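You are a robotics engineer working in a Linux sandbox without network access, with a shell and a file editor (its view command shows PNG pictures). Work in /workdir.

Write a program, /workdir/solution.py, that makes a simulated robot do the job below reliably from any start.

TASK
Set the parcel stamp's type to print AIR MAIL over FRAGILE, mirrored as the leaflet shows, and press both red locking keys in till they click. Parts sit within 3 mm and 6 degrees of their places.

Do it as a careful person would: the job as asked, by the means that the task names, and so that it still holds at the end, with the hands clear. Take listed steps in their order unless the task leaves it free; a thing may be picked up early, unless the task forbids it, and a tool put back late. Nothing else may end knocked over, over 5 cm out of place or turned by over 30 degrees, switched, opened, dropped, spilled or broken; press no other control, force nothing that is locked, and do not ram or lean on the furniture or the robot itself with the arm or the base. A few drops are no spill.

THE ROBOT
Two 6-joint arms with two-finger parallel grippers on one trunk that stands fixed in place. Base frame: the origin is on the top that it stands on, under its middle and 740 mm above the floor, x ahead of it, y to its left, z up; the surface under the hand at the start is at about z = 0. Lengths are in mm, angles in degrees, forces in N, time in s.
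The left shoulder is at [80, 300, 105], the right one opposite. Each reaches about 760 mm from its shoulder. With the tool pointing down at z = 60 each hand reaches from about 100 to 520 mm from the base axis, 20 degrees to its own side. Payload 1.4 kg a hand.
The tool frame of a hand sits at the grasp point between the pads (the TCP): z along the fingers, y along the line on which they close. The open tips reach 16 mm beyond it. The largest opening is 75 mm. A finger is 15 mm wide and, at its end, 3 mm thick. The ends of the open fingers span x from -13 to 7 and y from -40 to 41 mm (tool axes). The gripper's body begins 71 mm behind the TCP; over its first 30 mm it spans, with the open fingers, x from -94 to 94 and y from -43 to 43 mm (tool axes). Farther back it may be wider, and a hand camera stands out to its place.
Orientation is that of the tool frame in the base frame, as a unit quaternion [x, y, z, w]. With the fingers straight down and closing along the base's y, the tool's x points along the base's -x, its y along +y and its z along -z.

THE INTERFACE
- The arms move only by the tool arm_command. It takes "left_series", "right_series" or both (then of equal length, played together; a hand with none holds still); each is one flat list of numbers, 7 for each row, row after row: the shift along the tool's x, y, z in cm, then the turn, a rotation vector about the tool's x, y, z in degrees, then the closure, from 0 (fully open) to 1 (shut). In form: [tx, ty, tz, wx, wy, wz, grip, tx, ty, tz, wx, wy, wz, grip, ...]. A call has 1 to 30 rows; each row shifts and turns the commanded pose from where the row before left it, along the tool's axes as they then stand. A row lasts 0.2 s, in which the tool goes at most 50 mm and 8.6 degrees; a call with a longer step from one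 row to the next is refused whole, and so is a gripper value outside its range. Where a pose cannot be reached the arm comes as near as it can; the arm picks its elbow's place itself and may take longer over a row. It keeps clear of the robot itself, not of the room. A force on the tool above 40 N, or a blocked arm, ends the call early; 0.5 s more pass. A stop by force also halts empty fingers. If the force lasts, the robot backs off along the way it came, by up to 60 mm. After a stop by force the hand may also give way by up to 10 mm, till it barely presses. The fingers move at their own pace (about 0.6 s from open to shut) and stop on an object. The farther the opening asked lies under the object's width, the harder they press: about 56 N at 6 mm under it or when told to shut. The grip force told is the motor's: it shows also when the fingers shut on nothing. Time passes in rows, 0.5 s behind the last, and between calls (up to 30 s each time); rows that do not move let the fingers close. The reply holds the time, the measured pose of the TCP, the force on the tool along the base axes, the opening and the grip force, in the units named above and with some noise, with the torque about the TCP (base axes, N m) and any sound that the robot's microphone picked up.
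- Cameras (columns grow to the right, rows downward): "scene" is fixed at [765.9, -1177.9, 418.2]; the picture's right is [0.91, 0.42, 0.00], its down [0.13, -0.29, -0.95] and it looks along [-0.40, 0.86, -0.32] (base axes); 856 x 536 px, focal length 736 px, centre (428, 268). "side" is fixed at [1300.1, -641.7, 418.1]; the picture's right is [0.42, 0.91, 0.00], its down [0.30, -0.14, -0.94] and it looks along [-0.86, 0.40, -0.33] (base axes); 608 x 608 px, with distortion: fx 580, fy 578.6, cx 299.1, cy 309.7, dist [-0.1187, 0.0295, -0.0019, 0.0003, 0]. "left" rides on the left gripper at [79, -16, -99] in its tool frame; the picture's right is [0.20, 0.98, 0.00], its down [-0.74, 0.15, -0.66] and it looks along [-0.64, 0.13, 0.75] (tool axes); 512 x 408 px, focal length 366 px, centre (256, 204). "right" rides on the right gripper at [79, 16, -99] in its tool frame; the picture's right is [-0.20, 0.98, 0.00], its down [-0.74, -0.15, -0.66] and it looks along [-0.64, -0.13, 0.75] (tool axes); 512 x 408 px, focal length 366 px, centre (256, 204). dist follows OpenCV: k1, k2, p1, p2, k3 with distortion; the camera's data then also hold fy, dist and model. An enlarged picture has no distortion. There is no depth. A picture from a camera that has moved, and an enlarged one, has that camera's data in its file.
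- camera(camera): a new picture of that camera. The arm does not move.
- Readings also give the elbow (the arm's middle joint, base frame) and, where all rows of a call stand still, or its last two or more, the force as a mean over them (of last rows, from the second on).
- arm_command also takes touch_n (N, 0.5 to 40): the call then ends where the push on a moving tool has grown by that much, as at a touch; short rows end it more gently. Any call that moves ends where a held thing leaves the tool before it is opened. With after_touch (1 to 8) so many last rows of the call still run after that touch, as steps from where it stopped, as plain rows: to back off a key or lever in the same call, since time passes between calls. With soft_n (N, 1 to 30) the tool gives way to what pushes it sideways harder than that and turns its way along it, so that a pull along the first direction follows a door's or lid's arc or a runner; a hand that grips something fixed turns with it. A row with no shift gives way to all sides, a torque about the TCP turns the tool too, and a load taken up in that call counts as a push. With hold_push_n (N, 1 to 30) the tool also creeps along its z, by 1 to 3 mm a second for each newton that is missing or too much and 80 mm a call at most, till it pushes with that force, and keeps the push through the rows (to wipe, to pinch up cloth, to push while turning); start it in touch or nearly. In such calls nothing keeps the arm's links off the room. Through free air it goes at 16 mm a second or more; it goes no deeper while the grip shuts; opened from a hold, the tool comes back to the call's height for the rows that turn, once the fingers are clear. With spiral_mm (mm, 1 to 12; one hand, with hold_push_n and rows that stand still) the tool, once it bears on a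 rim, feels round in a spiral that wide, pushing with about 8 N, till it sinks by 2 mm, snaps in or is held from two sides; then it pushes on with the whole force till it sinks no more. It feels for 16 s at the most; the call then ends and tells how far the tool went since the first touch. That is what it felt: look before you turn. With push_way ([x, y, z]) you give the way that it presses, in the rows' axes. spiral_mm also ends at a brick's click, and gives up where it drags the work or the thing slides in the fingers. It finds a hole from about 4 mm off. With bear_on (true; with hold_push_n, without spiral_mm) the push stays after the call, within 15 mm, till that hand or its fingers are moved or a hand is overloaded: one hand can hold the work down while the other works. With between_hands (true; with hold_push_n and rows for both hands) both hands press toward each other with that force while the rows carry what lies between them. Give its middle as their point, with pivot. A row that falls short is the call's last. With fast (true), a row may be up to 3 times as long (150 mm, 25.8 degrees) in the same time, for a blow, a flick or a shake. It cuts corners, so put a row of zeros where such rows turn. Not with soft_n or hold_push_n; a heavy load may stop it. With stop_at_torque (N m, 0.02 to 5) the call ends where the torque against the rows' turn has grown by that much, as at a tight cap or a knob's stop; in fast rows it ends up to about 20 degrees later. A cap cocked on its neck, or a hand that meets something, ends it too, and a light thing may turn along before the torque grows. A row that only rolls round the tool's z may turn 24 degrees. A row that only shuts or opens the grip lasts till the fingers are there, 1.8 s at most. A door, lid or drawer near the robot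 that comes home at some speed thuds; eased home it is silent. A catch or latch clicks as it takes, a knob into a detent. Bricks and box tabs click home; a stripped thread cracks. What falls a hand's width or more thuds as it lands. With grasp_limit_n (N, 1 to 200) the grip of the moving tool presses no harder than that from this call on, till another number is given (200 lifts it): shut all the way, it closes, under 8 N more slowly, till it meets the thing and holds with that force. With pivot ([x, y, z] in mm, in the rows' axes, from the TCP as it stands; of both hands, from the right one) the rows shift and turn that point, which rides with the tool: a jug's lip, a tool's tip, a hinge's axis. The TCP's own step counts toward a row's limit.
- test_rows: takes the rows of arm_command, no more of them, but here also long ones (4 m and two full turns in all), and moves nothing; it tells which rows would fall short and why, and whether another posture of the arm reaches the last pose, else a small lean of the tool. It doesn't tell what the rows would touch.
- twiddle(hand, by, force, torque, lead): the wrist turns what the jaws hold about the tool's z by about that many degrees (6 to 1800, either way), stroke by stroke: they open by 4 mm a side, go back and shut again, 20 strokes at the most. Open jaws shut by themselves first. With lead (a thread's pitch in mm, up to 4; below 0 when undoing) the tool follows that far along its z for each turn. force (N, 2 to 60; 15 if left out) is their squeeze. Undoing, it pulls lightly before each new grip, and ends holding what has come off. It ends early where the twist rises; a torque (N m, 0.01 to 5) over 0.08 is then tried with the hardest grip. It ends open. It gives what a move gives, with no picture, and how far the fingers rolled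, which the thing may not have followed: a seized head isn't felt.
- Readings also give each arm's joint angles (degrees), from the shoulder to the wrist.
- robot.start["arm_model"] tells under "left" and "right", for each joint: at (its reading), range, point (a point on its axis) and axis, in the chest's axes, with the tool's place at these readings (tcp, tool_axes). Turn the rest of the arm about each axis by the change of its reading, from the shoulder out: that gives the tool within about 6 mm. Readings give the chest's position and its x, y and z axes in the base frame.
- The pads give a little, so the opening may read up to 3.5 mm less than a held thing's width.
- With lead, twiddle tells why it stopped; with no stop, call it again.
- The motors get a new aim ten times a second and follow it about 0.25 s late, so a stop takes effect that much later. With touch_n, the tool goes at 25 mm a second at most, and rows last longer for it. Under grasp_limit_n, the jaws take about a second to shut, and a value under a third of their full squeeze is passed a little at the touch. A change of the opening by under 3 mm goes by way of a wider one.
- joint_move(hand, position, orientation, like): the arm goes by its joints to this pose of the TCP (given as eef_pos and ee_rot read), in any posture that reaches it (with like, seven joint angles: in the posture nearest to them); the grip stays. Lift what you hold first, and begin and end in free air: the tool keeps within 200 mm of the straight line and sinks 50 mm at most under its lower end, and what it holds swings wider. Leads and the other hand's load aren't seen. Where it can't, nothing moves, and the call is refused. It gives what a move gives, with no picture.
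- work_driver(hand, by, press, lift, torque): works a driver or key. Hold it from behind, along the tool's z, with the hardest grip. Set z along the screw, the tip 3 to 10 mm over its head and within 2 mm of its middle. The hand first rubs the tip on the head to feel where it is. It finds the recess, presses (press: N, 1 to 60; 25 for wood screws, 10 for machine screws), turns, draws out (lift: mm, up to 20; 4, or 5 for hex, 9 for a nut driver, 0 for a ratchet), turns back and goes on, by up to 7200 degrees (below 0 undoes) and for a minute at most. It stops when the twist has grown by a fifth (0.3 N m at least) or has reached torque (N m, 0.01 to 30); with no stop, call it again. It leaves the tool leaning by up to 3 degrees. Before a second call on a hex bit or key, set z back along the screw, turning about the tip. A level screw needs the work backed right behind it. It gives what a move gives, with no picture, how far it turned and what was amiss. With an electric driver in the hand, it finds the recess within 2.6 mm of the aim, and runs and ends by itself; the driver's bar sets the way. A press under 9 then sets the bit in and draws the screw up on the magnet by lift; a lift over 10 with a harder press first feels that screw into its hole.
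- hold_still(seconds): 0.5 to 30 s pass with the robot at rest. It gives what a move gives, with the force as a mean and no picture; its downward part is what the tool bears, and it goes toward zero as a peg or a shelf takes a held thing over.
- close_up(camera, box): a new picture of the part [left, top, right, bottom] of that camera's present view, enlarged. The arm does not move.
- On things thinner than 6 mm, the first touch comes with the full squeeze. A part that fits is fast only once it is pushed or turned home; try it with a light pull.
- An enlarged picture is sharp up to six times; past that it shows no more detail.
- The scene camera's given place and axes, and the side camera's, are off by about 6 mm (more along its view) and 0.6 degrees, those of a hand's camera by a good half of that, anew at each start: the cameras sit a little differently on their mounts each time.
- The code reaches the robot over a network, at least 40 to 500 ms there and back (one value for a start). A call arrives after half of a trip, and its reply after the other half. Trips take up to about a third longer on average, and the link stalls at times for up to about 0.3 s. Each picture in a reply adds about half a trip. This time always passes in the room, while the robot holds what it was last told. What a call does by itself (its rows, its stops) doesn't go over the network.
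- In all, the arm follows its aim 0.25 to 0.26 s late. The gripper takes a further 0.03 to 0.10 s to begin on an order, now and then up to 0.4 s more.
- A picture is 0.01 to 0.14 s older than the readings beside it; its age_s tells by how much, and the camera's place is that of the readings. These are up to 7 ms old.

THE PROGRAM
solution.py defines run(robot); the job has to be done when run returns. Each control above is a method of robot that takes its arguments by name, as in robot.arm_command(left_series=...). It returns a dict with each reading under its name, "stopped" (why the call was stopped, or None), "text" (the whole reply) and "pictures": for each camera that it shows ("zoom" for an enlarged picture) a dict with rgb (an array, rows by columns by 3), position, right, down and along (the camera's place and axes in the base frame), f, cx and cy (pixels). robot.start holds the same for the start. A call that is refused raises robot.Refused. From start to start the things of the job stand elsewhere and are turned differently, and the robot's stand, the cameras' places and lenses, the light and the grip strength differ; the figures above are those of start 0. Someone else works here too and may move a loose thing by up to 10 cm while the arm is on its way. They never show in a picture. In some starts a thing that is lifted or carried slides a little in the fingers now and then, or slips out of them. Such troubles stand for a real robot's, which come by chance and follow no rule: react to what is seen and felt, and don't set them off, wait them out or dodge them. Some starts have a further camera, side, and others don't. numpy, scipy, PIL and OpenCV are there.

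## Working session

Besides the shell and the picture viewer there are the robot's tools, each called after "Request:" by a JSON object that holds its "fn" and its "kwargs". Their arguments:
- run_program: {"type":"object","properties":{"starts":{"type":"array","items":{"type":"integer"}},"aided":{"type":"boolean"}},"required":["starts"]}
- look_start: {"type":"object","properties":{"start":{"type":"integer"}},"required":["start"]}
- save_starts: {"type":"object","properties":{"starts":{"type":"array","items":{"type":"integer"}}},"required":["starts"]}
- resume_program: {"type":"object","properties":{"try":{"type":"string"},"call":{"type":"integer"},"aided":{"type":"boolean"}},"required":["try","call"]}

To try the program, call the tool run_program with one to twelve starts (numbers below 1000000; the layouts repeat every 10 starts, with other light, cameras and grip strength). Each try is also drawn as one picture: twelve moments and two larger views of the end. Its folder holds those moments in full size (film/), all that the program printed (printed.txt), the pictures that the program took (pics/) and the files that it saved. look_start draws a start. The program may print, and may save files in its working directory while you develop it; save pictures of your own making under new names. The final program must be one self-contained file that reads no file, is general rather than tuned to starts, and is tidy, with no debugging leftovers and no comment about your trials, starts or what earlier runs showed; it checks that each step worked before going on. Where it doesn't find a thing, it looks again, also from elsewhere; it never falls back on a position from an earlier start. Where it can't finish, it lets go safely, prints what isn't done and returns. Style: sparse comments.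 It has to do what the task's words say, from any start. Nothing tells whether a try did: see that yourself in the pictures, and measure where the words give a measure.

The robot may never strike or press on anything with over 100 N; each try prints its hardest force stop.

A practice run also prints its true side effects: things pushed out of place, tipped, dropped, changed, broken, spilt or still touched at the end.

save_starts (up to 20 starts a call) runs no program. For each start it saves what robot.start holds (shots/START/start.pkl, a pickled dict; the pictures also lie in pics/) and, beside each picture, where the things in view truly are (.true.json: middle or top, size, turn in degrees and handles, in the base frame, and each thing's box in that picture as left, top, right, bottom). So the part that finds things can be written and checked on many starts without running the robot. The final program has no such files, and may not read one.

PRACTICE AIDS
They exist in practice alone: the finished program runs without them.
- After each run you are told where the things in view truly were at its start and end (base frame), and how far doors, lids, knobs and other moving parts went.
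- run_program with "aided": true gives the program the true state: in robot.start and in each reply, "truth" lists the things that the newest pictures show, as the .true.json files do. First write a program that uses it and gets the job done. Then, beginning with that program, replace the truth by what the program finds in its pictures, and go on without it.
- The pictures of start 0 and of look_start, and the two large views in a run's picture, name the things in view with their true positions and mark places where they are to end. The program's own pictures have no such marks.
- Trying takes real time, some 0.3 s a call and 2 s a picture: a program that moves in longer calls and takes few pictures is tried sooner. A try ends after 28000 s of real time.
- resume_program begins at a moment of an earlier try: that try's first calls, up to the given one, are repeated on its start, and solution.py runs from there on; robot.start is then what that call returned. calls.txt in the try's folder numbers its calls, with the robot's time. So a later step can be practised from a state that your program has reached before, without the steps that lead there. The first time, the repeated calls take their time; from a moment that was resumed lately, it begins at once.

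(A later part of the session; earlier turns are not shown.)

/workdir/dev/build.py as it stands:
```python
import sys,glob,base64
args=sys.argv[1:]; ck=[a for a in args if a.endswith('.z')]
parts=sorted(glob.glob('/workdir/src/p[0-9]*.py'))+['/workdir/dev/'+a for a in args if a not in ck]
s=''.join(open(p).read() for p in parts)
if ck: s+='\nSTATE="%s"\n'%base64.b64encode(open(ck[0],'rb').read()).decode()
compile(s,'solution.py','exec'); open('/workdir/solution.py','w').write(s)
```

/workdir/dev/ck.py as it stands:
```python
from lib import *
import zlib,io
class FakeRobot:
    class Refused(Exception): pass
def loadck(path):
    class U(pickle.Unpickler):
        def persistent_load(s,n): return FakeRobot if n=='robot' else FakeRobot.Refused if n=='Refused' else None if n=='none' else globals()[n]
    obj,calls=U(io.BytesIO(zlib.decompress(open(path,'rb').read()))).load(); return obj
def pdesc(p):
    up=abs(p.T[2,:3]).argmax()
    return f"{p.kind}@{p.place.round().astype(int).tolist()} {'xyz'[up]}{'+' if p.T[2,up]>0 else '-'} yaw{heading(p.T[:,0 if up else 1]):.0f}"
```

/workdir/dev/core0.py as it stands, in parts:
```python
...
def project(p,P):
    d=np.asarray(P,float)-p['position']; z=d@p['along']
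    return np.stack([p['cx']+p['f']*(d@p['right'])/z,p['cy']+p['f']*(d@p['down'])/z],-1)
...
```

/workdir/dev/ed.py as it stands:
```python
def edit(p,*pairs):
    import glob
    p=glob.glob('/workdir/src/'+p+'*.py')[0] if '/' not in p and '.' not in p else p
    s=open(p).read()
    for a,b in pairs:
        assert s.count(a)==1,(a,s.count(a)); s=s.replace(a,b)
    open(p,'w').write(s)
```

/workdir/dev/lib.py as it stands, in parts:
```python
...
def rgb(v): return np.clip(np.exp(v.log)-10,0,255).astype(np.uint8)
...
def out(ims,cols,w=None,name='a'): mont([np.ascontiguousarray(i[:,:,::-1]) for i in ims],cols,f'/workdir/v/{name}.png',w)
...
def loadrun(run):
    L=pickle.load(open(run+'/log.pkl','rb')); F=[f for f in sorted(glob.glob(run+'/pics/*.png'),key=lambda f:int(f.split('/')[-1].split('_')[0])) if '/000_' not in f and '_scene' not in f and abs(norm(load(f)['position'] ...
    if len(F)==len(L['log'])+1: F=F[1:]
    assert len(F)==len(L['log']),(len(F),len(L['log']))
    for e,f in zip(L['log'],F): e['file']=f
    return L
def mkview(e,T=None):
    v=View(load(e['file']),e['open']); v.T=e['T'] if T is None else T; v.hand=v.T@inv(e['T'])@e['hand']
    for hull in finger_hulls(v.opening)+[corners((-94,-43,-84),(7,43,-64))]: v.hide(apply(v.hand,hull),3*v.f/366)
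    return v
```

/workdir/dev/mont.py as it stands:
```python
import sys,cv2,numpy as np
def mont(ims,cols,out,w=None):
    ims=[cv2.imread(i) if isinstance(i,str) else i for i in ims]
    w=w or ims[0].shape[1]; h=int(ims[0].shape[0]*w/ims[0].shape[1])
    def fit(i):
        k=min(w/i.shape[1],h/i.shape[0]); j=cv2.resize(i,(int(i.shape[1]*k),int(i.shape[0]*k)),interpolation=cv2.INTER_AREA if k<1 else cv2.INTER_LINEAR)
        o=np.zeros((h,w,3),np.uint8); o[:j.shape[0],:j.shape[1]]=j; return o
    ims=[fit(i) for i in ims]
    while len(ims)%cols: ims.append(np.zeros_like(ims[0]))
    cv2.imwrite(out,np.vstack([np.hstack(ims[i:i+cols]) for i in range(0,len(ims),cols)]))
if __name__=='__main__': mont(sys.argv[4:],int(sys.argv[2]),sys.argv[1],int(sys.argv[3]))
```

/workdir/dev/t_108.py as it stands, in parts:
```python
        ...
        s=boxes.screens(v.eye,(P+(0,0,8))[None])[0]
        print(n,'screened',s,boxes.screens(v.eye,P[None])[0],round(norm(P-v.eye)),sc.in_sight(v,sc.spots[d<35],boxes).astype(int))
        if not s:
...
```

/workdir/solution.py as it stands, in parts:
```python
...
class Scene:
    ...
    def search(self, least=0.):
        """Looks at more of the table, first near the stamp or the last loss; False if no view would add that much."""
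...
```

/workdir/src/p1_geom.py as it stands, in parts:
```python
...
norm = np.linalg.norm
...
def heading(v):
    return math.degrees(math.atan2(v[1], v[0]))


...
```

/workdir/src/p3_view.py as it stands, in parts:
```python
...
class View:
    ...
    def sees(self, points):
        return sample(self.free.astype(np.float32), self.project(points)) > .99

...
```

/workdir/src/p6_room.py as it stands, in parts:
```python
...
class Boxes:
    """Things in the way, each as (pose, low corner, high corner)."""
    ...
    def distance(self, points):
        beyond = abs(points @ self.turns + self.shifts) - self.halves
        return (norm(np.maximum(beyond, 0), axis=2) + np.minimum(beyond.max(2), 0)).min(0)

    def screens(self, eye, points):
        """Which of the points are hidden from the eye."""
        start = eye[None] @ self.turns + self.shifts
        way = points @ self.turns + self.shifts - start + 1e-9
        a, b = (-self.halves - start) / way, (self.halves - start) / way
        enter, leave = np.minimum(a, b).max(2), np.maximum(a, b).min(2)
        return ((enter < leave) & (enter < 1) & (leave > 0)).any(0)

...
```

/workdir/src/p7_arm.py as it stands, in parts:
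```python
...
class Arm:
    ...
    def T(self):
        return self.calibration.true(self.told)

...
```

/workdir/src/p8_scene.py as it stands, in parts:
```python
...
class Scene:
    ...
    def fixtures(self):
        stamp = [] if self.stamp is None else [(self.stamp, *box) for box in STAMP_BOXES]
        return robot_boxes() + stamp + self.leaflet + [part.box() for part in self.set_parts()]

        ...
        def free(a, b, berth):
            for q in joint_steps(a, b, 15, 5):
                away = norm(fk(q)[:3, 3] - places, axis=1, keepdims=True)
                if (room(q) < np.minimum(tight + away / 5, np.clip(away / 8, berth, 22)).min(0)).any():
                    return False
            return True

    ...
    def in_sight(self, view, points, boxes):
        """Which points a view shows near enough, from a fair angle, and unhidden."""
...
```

Request:
{"fn": "run_program", "kwargs": {"starts": [162,1062,1082,1102,1112], "aided": true}}

```text
start 162: the program ran to its end; ended at 329 s after 206 calls; force stops 0; side effects: none; picture: runs/058_start162/film.png
truly, at the start (base frame, mm): letter a type block middle [349.0, 30.0, 12.0], turned 157.0 degrees; letter a type block middle [334.0, -106.0, 12.0], turned 34.0 degrees; letter a type block middle [137.0, -168.0, 12.0], turned -65.0 degrees; letter i type block middle [267.0, -306.0, 12.0], turned -128.0 degrees; letter i type block middle [364.0, -364.0, 12.0], turned 33.0 degrees; letter r type block middle [763.0, -520.0, 12.0], turned 51.0 degrees; letter r type block middle [428.0, -580.0, 12.0], turned -161.0 degrees; blank type block middle [369.0, -578.0, 11.0], turned -72.0 degrees; letter m type block middle [589.0, -278.0, 12.0], turned -148.0 degrees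; letter l type block middle [312.0, -397.0, 12.0], turned 35.0 degrees; letter l type block middle [545.0, -291.0, 12.0], turned -41.0 degrees; letter f type block middle [463.0, -92.0, 12.0], turned -50.0 degrees; letter g type block middle [473.0, -187.0, 12.0], turned -91.0 degrees; letter e type block middle [128.0, 12.0, 12.0], turned -47.0 degrees; locking key middle [494.0, -360.0, 10.0], turned -108.0 degrees; locking key middle [788.0, -277.0, 10.0], turned 33.0 degrees
truly, at the end (base frame, mm): letter a type block middle [349.0, 30.0, 12.0], turned 157.0 degrees; letter a type block middle [334.0, -106.0, 12.0], turned 34.0 degrees; letter a type block middle [137.0, -168.0, 12.0], turned -65.0 degrees; letter i type block middle [267.0, -306.0, 12.0], turned -128.0 degrees; letter i type block middle [364.0, -364.0, 12.0], turned 33.0 degrees; letter r type block middle [763.0, -520.0, 12.0], turned 51.0 degrees; letter r type block middle [428.0, -580.0, 12.0], turned -161.0 degrees; blank type block middle [369.0, -578.0, 11.0], turned -72.0 degrees; letter m type block middle [589.0, -278.0, 12.0], turned -148.0 degrees; letter l type block middle [312.0, -397.0, 12.0], turned 35.0 degrees; letter l type block middle [545.0, -291.0, 12.0], turned -41.0 degrees; letter f type block middle [463.0, -92.0, 12.0], turned -50.0 degrees; letter g type block middle [473.0, -187.0, 12.0], turned -91.0 degrees; letter e type block middle [128.0, 12.0, 12.0], turned -47.0 degrees; locking key middle [494.0, -360.0, 10.0], turned -108.0 degrees; locking key middle [788.0, -277.0, 10.0], turned 33.0 degrees
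Not done: lost.
END [0, 0] loose 2 clicks 0 setbacks 0

start 1062: the program ran to its end; ended at 648 s after 301 calls; force stops 0; side effects: none; picture: runs/058_start1062/film.png
truly, at the start (base frame, mm): letter a type block middle [349.0, 30.0, 12.0], turned 157.0 degrees; letter a type block middle [334.0, -106.0, 12.0], turned 34.0 degrees; letter a type block middle [137.0, -168.0, 12.0], turned -65.0 degrees; letter i type block middle [267.0, -306.0, 12.0], turned -128.0 degrees; letter i type block middle [278.0, -172.0, 12.0], turned 158.0 degrees; letter i type block middle [364.0, -364.0, 12.0], turned 33.0 degrees; letter r type block middle [763.0, -520.0, 12.0], turned 51.0 degrees; letter r type block middle [428.0, -580.0, 12.0], turned -161.0 degrees; blank type block middle [369.0, -578.0, 11.0], turned -72.0 degrees; letter m type block middle [589.0, -278.0, 12.0], turned -148.0 degrees; letter l type block middle [312.0, -397.0, 12.0], turned 35.0 degrees; letter l type block middle [545.0, -291.0, 12.0], turned -41.0 degrees; letter f type block middle [463.0, -92.0, 12.0], turned -50.0 degrees; letter g type block middle [473.0, -187.0, 12.0], turned -91.0 degrees; letter e type block middle [128.0, 12.0, 12.0], turned -47.0 degrees; locking key middle [494.0, -360.0, 10.0], turned -108.0 degrees
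truly, at the end (base frame, mm): letter a type block middle [349.0, 30.0, 12.0], turned 157.0 degrees; letter a type block middle [334.0, -106.0, 12.0], turned 34.0 degrees; letter a type block middle [137.0, -168.0, 12.0], turned -65.0 degrees; letter i type block middle [267.0, -306.0, 12.0], turned -128.0 degrees; letter i type block middle [278.0, -172.0, 12.0], turned 158.0 degrees; letter i type block middle [364.0, -364.0, 12.0], turned 33.0 degrees; letter r type block middle [763.0, -520.0, 12.0], turned 51.0 degrees; letter r type block middle [428.0, -580.0, 12.0], turned -161.0 degrees; blank type block middle [369.0, -578.0, 11.0], turned -72.0 degrees; letter m type block middle [589.0, -278.0, 12.0], turned -148.0 degrees; letter l type block middle [312.0, -397.0, 12.0], turned 35.0 degrees; letter l type block middle [545.0, -291.0, 12.0], turned -41.0 degrees; letter f type block middle [463.0, -92.0, 12.0], turned -50.0 degrees; letter g type block middle [473.0, -187.0, 12.0], turned -91.0 degrees; letter e type block middle [128.0, 12.0, 12.0], turned -47.0 degrees; locking key middle [494.0, -360.0, 10.0], turned -108.0 degrees
FARDONE True
END [0, 0] loose 2 clicks 0 setbacks 1

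start 1082: the program ran to its end; ended at 624 s after 292 calls; force stops 0; side effects: none; picture: runs/058_start1082/film.png
truly, at the start (base frame, mm): letter a type block middle [349.0, 30.0, 12.0], turned 157.0 degrees; letter a type block middle [334.0, -106.0, 12.0], turned 34.0 degrees; letter a type block middle [137.0, -168.0, 12.0], turned -65.0 degrees; letter i type block middle [267.0, -306.0, 12.0], turned -128.0 degrees; letter i type block middle [278.0, -172.0, 12.0], turned 158.0 degrees; letter i type block middle [364.0, -364.0, 12.0], turned 33.0 degrees; letter r type block middle [763.0, -520.0, 12.0], turned 51.0 degrees; letter r type block middle [428.0, -580.0, 12.0], turned -161.0 degrees; blank type block middle [369.0, -578.0, 11.0], turned -72.0 degrees; letter m type block middle [589.0, -278.0, 12.0], turned -148.0 degrees; letter l type block middle [312.0, -397.0, 12.0], turned 35.0 degrees; letter l type block middle [545.0, -291.0, 12.0], turned -41.0 degrees; letter f type block middle [463.0, -92.0, 12.0], turned -50.0 degrees; letter g type block middle [473.0, -187.0, 12.0], turned -91.0 degrees; letter e type block middle [128.0, 12.0, 12.0], turned -47.0 degrees; locking key middle [494.0, -360.0, 10.0], turned -108.0 degrees
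truly, at the end (base frame, mm): letter a type block middle [349.0, 30.0, 12.0], turned 157.0 degrees; letter a type block middle [334.0, -106.0, 12.0], turned 34.0 degrees; letter a type block middle [137.0, -168.0, 12.0], turned -65.0 degrees; letter i type block middle [267.0, -306.0, 12.0], turned -128.0 degrees; letter i type block middle [278.0, -172.0, 12.0], turned 158.0 degrees; letter i type block middle [364.0, -364.0, 12.0], turned 33.0 degrees; letter r type block middle [763.0, -520.0, 12.0], turned 51.0 degrees; letter r type block middle [428.0, -580.0, 12.0], turned -161.0 degrees; blank type block middle [369.0, -578.0, 11.0], turned -72.0 degrees; letter m type block middle [589.0, -278.0, 12.0], turned -148.0 degrees; letter l type block middle [312.0, -397.0, 12.0], turned 35.0 degrees; letter l type block middle [545.0, -291.0, 12.0], turned -41.0 degrees; letter f type block middle [463.0, -92.0, 12.0], turned -50.0 degrees; letter g type block middle [473.0, -187.0, 12.0], turned -91.0 degrees; letter e type block middle [128.0, 12.0, 12.0], turned -47.0 degrees; locking key middle [494.0, -360.0, 10.0], turned -108.0 degrees
FARDONE True
END [0, 0] loose 2 clicks 0 setbacks 2

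start 1102: the program ran to its end; ended at 666 s after 294 calls; force stops 0; side effects: none; picture: runs/058_start1102/film.png
truly, at the start (base frame, mm): letter a type block middle [349.0, 30.0, 12.0], turned 157.0 degrees; letter a type block middle [334.0, -106.0, 12.0], turned 34.0 degrees; letter a type block middle [137.0, -168.0, 12.0], turned -65.0 degrees; letter i type block middle [267.0, -306.0, 12.0], turned -128.0 degrees; letter i type block middle [278.0, -172.0, 12.0], turned 158.0 degrees; letter i type block middle [364.0, -364.0, 12.0], turned 33.0 degrees; letter r type block middle [763.0, -520.0, 12.0], turned 51.0 degrees; letter r type block middle [428.0, -580.0, 12.0], turned -161.0 degrees; blank type block middle [369.0, -578.0, 11.0], turned -72.0 degrees; letter m type block middle [589.0, -278.0, 12.0], turned -148.0 degrees; letter l type block middle [312.0, -397.0, 12.0], turned 35.0 degrees; letter l type block middle [545.0, -291.0, 12.0], turned -41.0 degrees; letter f type block middle [463.0, -92.0, 12.0], turned -50.0 degrees; letter g type block middle [473.0, -187.0, 12.0], turned -91.0 degrees; letter e type block middle [128.0, 12.0, 12.0], turned -47.0 degrees; locking key middle [494.0, -360.0, 10.0], turned -108.0 degrees
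truly, at the end (base frame, mm): letter a type block middle [349.0, 30.0, 12.0], turned 157.0 degrees; letter a type block middle [334.0, -106.0, 12.0], turned 34.0 degrees; letter a type block middle [137.0, -168.0, 12.0], turned -65.0 degrees; letter i type block middle [267.0, -306.0, 12.0], turned -128.0 degrees; letter i type block middle [278.0, -172.0, 12.0], turned 158.0 degrees; letter i type block middle [364.0, -364.0, 12.0], turned 33.0 degrees; letter r type block middle [763.0, -520.0, 12.0], turned 51.0 degrees; letter r type block middle [428.0, -580.0, 12.0], turned -161.0 degrees; blank type block middle [369.0, -578.0, 11.0], turned -72.0 degrees; letter m type block middle [589.0, -278.0, 12.0], turned -148.0 degrees; letter l type block middle [312.0, -397.0, 12.0], turned 35.0 degrees; letter l type block middle [545.0, -291.0, 12.0], turned -41.0 degrees; letter f type block middle [463.0, -92.0, 12.0], turned -50.0 degrees; letter g type block middle [473.0, -187.0, 12.0], turned -91.0 degrees; letter e type block middle [128.0, 12.0, 12.0], turned -47.0 degrees; locking key middle [494.0, -360.0, 10.0], turned -108.0 degrees
FARDONE True
END [0, 0] loose 2 clicks 0 setbacks 1

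start 1112: the program ran to its end; ended at 656 s after 278 calls; force stops 0; side effects: none; picture: runs/058_start1112/film.png
truly, at the start (base frame, mm): letter a type block middle [349.0, 30.0, 12.0], turned 157.0 degrees; letter a type block middle [334.0, -106.0, 12.0], turned 34.0 degrees; letter a type block middle [137.0, -168.0, 12.0], turned -65.0 degrees; letter i type block middle [267.0, -306.0, 12.0], turned -128.0 degrees; letter i type block middle [278.0, -172.0, 12.0], turned 158.0 degrees; letter i type block middle [364.0, -364.0, 12.0], turned 33.0 degrees; letter r type block middle [763.0, -520.0, 12.0], turned 51.0 degrees; letter r type block middle [428.0, -580.0, 12.0], turned -161.0 degrees; blank type block middle [369.0, -578.0, 11.0], turned -72.0 degrees; letter m type block middle [589.0, -278.0, 12.0], turned -148.0 degrees; letter l type block middle [312.0, -397.0, 12.0], turned 35.0 degrees; letter l type block middle [545.0, -291.0, 12.0], turned -41.0 degrees; letter f type block middle [463.0, -92.0, 12.0], turned -50.0 degrees; letter g type block middle [473.0, -187.0, 12.0], turned -91.0 degrees; letter e type block middle [128.0, 12.0, 12.0], turned -47.0 degrees; locking key middle [494.0, -360.0, 10.0], turned -108.0 degrees
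truly, at the end (base frame, mm): letter a type block middle [349.0, 30.0, 12.0], turned 157.0 degrees; letter a type block middle [334.0, -106.0, 12.0], turned 34.0 degrees; letter a type block middle [137.0, -168.0, 12.0], turned -65.0 degrees; letter i type block middle [267.0, -306.0, 12.0], turned -128.0 degrees; letter i type block middle [278.0, -172.0, 12.0], turned 158.0 degrees; letter i type block middle [364.0, -364.0, 12.0], turned 33.0 degrees; letter r type block middle [763.0, -520.0, 12.0], turned 51.0 degrees; letter r type block middle [428.0, -580.0, 12.0], turned -161.0 degrees; blank type block middle [369.0, -578.0, 11.0], turned -72.0 degrees; letter m type block middle [589.0, -278.0, 12.0], turned -148.0 degrees; letter l type block middle [312.0, -397.0, 12.0], turned 35.0 degrees; letter l type block middle [545.0, -291.0, 12.0], turned -41.0 degrees; letter f type block middle [463.0, -92.0, 12.0], turned -50.0 degrees; letter g type block middle [473.0, -187.0, 12.0], turned -91.0 degrees; letter e type block middle [128.0, 12.0, 12.0], turned -47.0 degrees; locking key middle [494.0, -360.0, 10.0], turned -108.0 degrees
FARDONE True
END [0, 0] loose 2 clicks 0 setbacks 1
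```

```bash
cd /workdir; cat runs/058_start162/notes.txt | cut -c1-900; for s in 1062 1082 1102 1112; do echo "== $s"; n=$(grep -n "DRAGAT" runs/058_start$s/notes.txt | head -1 | cut -d: -f1); tail -n +$((n-2)) runs/058_start$s/notes.txt | grep -v "examine\|recover\|check_hold\|lose \|LOOSE\|rank3" | sed 's/spares.*tip-part/tip-part/; s/\[(.letter.*//' | cut -c1-125 | head -11; done
cd dev; cat > t_lost.py <<'E'
from ck import *
run='../runs/058_start162'
r=loadrun(run); print(type(r),len(r))
E
sed -n 30,60p lib.py
```

```text
[48 c106 12s] RELEVEL A@[146, -172, 20] z+ yaw-65 from [ 151. -171.   11.]
[48 c106 12s] RELEVEL E@[137, 2, 20] z+ yaw-46 from [141.  10.  11.]
[48 c106 12s] lose A@[146, -172, 20] z+ yaw-65
[48 c106 12s] lose E@[137, 2, 20] z+ yaw-46
[58 c119 16s] lose A@[352, -106, 11] z+ yaw34
[58 c119 16s] lose None@[91, -184, 12] z+ yaw125
[64 c130 19s] RELEVEL A@[153, -171, 11] z+ yaw-65 from [ 150. -170.   20.]
[78 c167 27s] survey I@[283, -307, 11] z+ yaw51 L@[327, -398, 11] z+ yaw33 I@[379, -365, 11] z+ yaw33 None@[381, -578, 11] z+ yaw108 R@[440, -579, 11] z+ yaw-161 A@[369, 32, 11] z+ yaw157 F@[480, -92, 11] z+ yaw-50 G@[489, -187, 11] z+ yaw-91 L@[564, -292, 11] z+ yaw-42 M@[608, -279, 11] z+ yaw-148 T@[648, -462, 20] z+ yaw-45 P@[721, -457, 20] z+ yaw-45 Y@[681, -495, 20] z+ yaw-45 R@[780, -522, 11] z+ yaw50 key@[512, -360, 10] z+ yaw73 I@[289, -175, 11] z+ yaw158 E@[160, -7, 20] z+ yaw-50 A@[153, -171, 11] z+ yaw-65 A@[349, -111, 11] z+ yaw33 E@[145, 7, 20] z+ yaw-46
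[90 c206 33s] END
== 1062
[80 c183 141s] plan key rank4 final=False b-0.08 p81>81 o67 e0.5 look16 DRAG -135 L60 turn15 [ -6.  83.  27. -10.  67.  71.]
[80 c192 141s] close_in calls 9 miss [ 0.3  2.5 -1. ]
[80 c192 141s] DRAGAT key@[816, -275, 10] z+ yaw34 tip-part [-1.4  0.6 15.7] 
[80 c193 141s]   line [ 3.6 -0.2 13.8] F [ 4. -0.  3.] [ -6.  84.  26. -13.  67.  72.]
[80 c195 141s]   line [-38.7 -41.1   4.9] F [8. 0. 0.] [-11.  69.  58. -28.  62.  71.]
[80 c196 141s]   line [-40.  -42.1  52.8] F [-2.  0. -3.] [-11.  64.  56. -20.  62.  71.]
[80 c196 141s] drag key@[775, -318, 10] z+ yaw34 r 715
[81 c202 143s] reread False key@[775, -318, 10] z+ yaw34 0.0
[82 c203 143s] !! SETBACK the part is not where it was
[84 c209 183s] plan key rank4 final=False b0.59 p74>74 o35 e1.0 look110 DRAG -150 L60 turn12 [-6. 81. 29. -3. 71. 70.]
[85 c212 183s] reread True key@[809, -281, 7] x- yaw126 0.0
== 1082
[68 c164 140s] plan key rank4 final=False b0.02 p79>79 o55 e0.5 look16 DRAG -135 L60 turn15 [-6. 82. 27. -8. 68. 71.]
[68 c173 140s] close_in calls 9 miss [-2.   2.5  0.8]
[68 c173 140s] DRAGAT key@[813, -277, 10] z+ yaw33 tip-part [ 2.4 -0.8 16. ] 
[68 c174 140s]   line [ 4.3 -1.4 13.6] F [-10.   0.   4.] [ -6.  83.  28. -12.  67.  71.]
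[68 c176 140s]   line [-38.5 -41.2   2.2] F [ 8. -0. -2.] [-11.  69.  58. -25.  63.  70.]
[68 c177 140s]   line [-39.6 -43.1  51.9] F [ 1.  0. -3.] [-11.  64.  56. -18.  63.  70.]
[68 c177 140s] drag key@[772, -321, 10] z+ yaw33 r 712
[69 c182 141s] reread False key@[772, -321, 10] z+ yaw33 0.0
[70 c183 141s] !! SETBACK the part is not where it was
[74 c193 186s] plan key rank4 final=False b0.60 p75>75 o36 e0.6 look110 DRAG -150 L60 turn13 [-6. 82. 28. -3. 71. 71.]
[75 c196 186s] reread True key@[810, -285, 7] x- yaw125 0.0
== 1102
[74 c191 147s] plan key rank4 final=False b0.46 p81>81 o71 e0.5 look16 DRAG -150 L60 turn13 [ -6.  82.  27. -10.  69.  72.]
[74 c200 147s] close_in calls 9 miss [0.3 2.2 1.2]
[74 c200 147s] DRAGAT key@[814, -280, 10] z+ yaw33 tip-part [ 6.4  2.3 15.2] 
[74 c201 147s]   line [10.6  2.4 13.5] F [ 5. -1.  2.] [ -6.  85.  25. -14.  70.  72.]
[74 c203 147s]   line [-44.2 -29.9   4.2] F [ 8. -0. -0.] [-10.  66.  64. -32.  66.  72.]
[74 c204 147s]   line [-47.  -30.2  48.2] F [ 0.  1. -3.] [-10.  60.  63. -23.  66.  71.]
[74 c204 147s] drag key@[763, -311, 10] z+ yaw33 r 703
[75 c208 155s] reread False key@[763, -311, 10] z+ yaw33 0.0
[77 c210 155s] !! SETBACK the part is not where it was
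[80 c219 202s] plan key rank4 final=False b0.34 p76>76 o46 e0.5 look16 DRAG -150 L60 turn13 [-6. 82. 27. -4. 70. 70.]
[81 c222 202s] reread True key@[810, -282, 7] x- yaw127 0.0
== 1112
[78 c174 224s] plan key rank4 final=False b0.56 p81>81 o74 e0.5 look16 DRAG -150 L60 turn13 [ -6.  82.  27. -10.  70.  71.]
[78 c183 224s] close_in calls 9 miss [ 1.4 -1.7  1.5]
[78 c183 224s] DRAGAT key@[814, -278, 10] z+ yaw33 tip-part [ 6.1  2.5 10.9] 
[78 c184 224s]   line [10.2  2.1 14.3] F [-8.  1.  5.] [ -5.  84.  27. -14.  70.  71.]
[78 c186 224s]   line [-40.5 -29.    5.4] F [ 9.  1. -0.] [ -9.  66.  64. -31.  66.  70.]
[78 c187 224s]   line [-44.  -30.3  49.5] F [ 1.  1. -3.] [ -9.  60.  63. -23.  66.  70.]
[78 c187 224s] drag key@[762, -310, 10] z+ yaw33 r 703
[79 c190 224s] reread False key@[762, -310, 10] z+ yaw33 0.0
[84 c202 270s] plan key rank4 final=False b0.48 p75>75 o31 e0.8 look110 DRAG -150 L60 turn12 [-6. 82. 28. -4. 71. 71.]
[85 c205 271s] reread True key@[810, -281, 7] x- yaw125 0.0
[85 c206 310s] plan key rank4 final=False b0.37 p76>76 o35 e0.5 look16 DRAG -150 L60 turn12 [-6. 82. 28. -5. 71. 72.]
    assert len(F)==len(L['log']),(len(F),len(L['log']))
    for e,f in zip(L['log'],F): e['file']=f
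    return L
def mkview(e,T=None):
    v=View(load(e['file']),e['open']); v.T=e['T'] if T is None else T; v.hand=v.T@inv(e['T'])@e['hand']
    for hull in finger_hulls(v.opening)+[corners((-94,-43,-84),(7,43,-64))]: v.hide(apply(v.hand,hull),3*v.f/366)
    return v
```

```bash
cd /workdir/dev; cat > t_lost.py <<'E'
from ck import *
run='../runs/058_start162'
L=loadrun(run); j=loadck(glob.glob(run+'/ck_*.z')[0]); sc=j.scene
P=np.array([812,-279,10.]); boxes=Boxes(sc.fixtures()); ims=[]
print([(T[:3,3].round(),round(heading(T[:,0])),lo,hi) for T,lo,hi in sc.leaflet])
near=norm(sc.spots-P,axis=1)<35; print(sc.spots[near],L['unseen'][near],boxes.distance(sc.spots[near]))
for i,e in enumerate(L['log']):
    if i<15: continue
    v=mkview(e); uv=v.project(P)
    if (P-v.eye)@v.T[:3,2]>0 and (uv>0).all() and (uv<v.free.shape[::-1]).all():
        ray=P-v.eye
        print(i,e['file'][-14:],uv.round(),round(norm(ray)),round(-ray[2]/norm(ray),2),'sees',v.sees(P[None]),'screened',boxes.screens(v.eye,P[None]),'insight',sc.in_sight(v,P[None],boxes))
        im=rgb(v).copy(); cv2.circle(im,tuple(uv.astype(int)),20,(0,255,0),1); cv2.putText(im,str(i),(5,20),0,.7,(255,255,0),2); ims.append(im)
out(ims[:12],4,380)
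E
python3 t_lost.py
```

```text
[(array([ 599., -146.,    0.]), -47, (-210, -2, -8), (210, 305, 3)), (array([ 599., -146.,    0.]), -47, (-157.5, 65, 0), (157.5, 200, 110))]
[[ 792. -298.   12.]
 [ 792. -274.   12.]
 [ 816. -298.   12.]
 [ 816. -274.   12.]
 [ 816. -250.   12.]
 [ 840. -298.   12.]
 [ 840. -274.   12.]] [False  True False  True  True False  True] [36.81 34.76 58.69 56.16 62.28 80.83 78.1 ]
15 /059_right.png [408. 182.] 617 0.38 sees [False] screened [ True] insight [False]
16 /062_right.png [137. 207.] 607 0.38 sees [False] screened [ True] insight [False]
17 /066_right.png [148. 159.] 658 0.45 sees [ True] screened [ True] insight [False]
19 /073_right.png [380. 126.] 644 0.46 sees [ True] screened [ True] insight [False]
27 /090_right.png [386. 382.] 788 0.38 sees [False] screened [ True] insight [False]
33 /099_right.png [349.  72.] 502 0.58 sees [ True] screened [ True] insight [False]
60 /146_right.png [354. 318.] 817 0.31 sees [ True] screened [ True] insight [False]
68 /165_right.png [376. 244.] 703 0.39 sees [False] screened [ True] insight [False]
74 /186_right.png [138. 252.] 543 0.39 sees [False] screened [False] insight [False]
80 /207_right.png [271. 201.] 717 0.23 sees [ True] screened [ True] insight [False]
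86 /227_right.png [244.  72.] 405 0.61 sees [ True] screened [ True] insight [False]
87 s/228_zoom.png [215. 161.] 405 0.61 sees [ True] screened [ True] insight [False]
```

```bash
cd /workdir/dev; cp src_bak12/*.py ../src/; python3 - <<'E'
from ed import edit
edit('p93',("""            if self.resurveys == 3:
""","""            if scene.search(.01):
                continue
            if self.resurveys == 3:
"""))
E
cp -r ../src src_bak13; python3 build.py; awk 'length>120' ../solution.py; grep -n "note(\"\|Dbg\|open(\|pickle" ../solution.py; wc -l ../solution.py; diff -r src_bak11 ../src; python3 -m pyflakes ../solution.py 2>&1 | head; cp ../solution.py final_059.py
```

```text
2370 ../solution.py
diff -r src_bak11/p91_hand.py ../src/p91_hand.py
128c128
<             sweeps(part, boxes)[:3], (1, -1), (-16, -6, 4, 14), (62, 68, 74, 80), (55, 70, 82), (45, 70), (0, 5, 10)):
---
>             sweeps(part, boxes)[:3], (1, -1), (-16, -6, 4, 14), (62, 68, 74, 80), (55, 70, 82), (45, 70), (4, 7, 10)):
205,206c205,206
<             room = min(min(2 * self.arm.slack(T), boxes.clearance(ik(T), balls)) for T in poses[:1] + poses[3:-1])
<             return -min(room, 4) - 4 * drag.bonus
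---
>             room = min(min(1.5 * self.arm.slack(T), boxes.clearance(ik(T), balls)) for T in poses[:1] + poses[3:-1])
>             return -min(room, 4) - 10 * min(room, 2) - 10 * drag.bonus  # pressed at its near edge, a part tips over
208,211c208,211
<         ranges = (-35, 25), (66, 86), (55, 100), (20, 75), (-6 if part.setbacks > 2 else -4, 4)
<         untried = np.roll(sweeps(part, boxes), -2 * max(0, part.setbacks - 3), 0)
<         for way in itertools.product(untried[:2], (1, -1)):
<             best = differential_evolution(cost, ranges, way, maxiter=25, popsize=6, seed=0, polish=False)
---
>         ranges = (-35, 25), (66, 86), (55, 100), (20, 75), (-7 if part.setbacks > 2 else -4, 6)
>         untried = np.roll(sweeps(part, boxes), -2 * max(0, part.setbacks - 4), 0)
>         for way in itertools.product(untried[:3], (1, -1)):
>             best = differential_evolution(cost, ranges, way, maxiter=45, popsize=7, seed=0, polish=False)
diff -r src_bak11/p93_run.py ../src/p93_run.py
83a84,85
>             if scene.search(.01):
>                 continue
python3.13: No module named pyflakes
```

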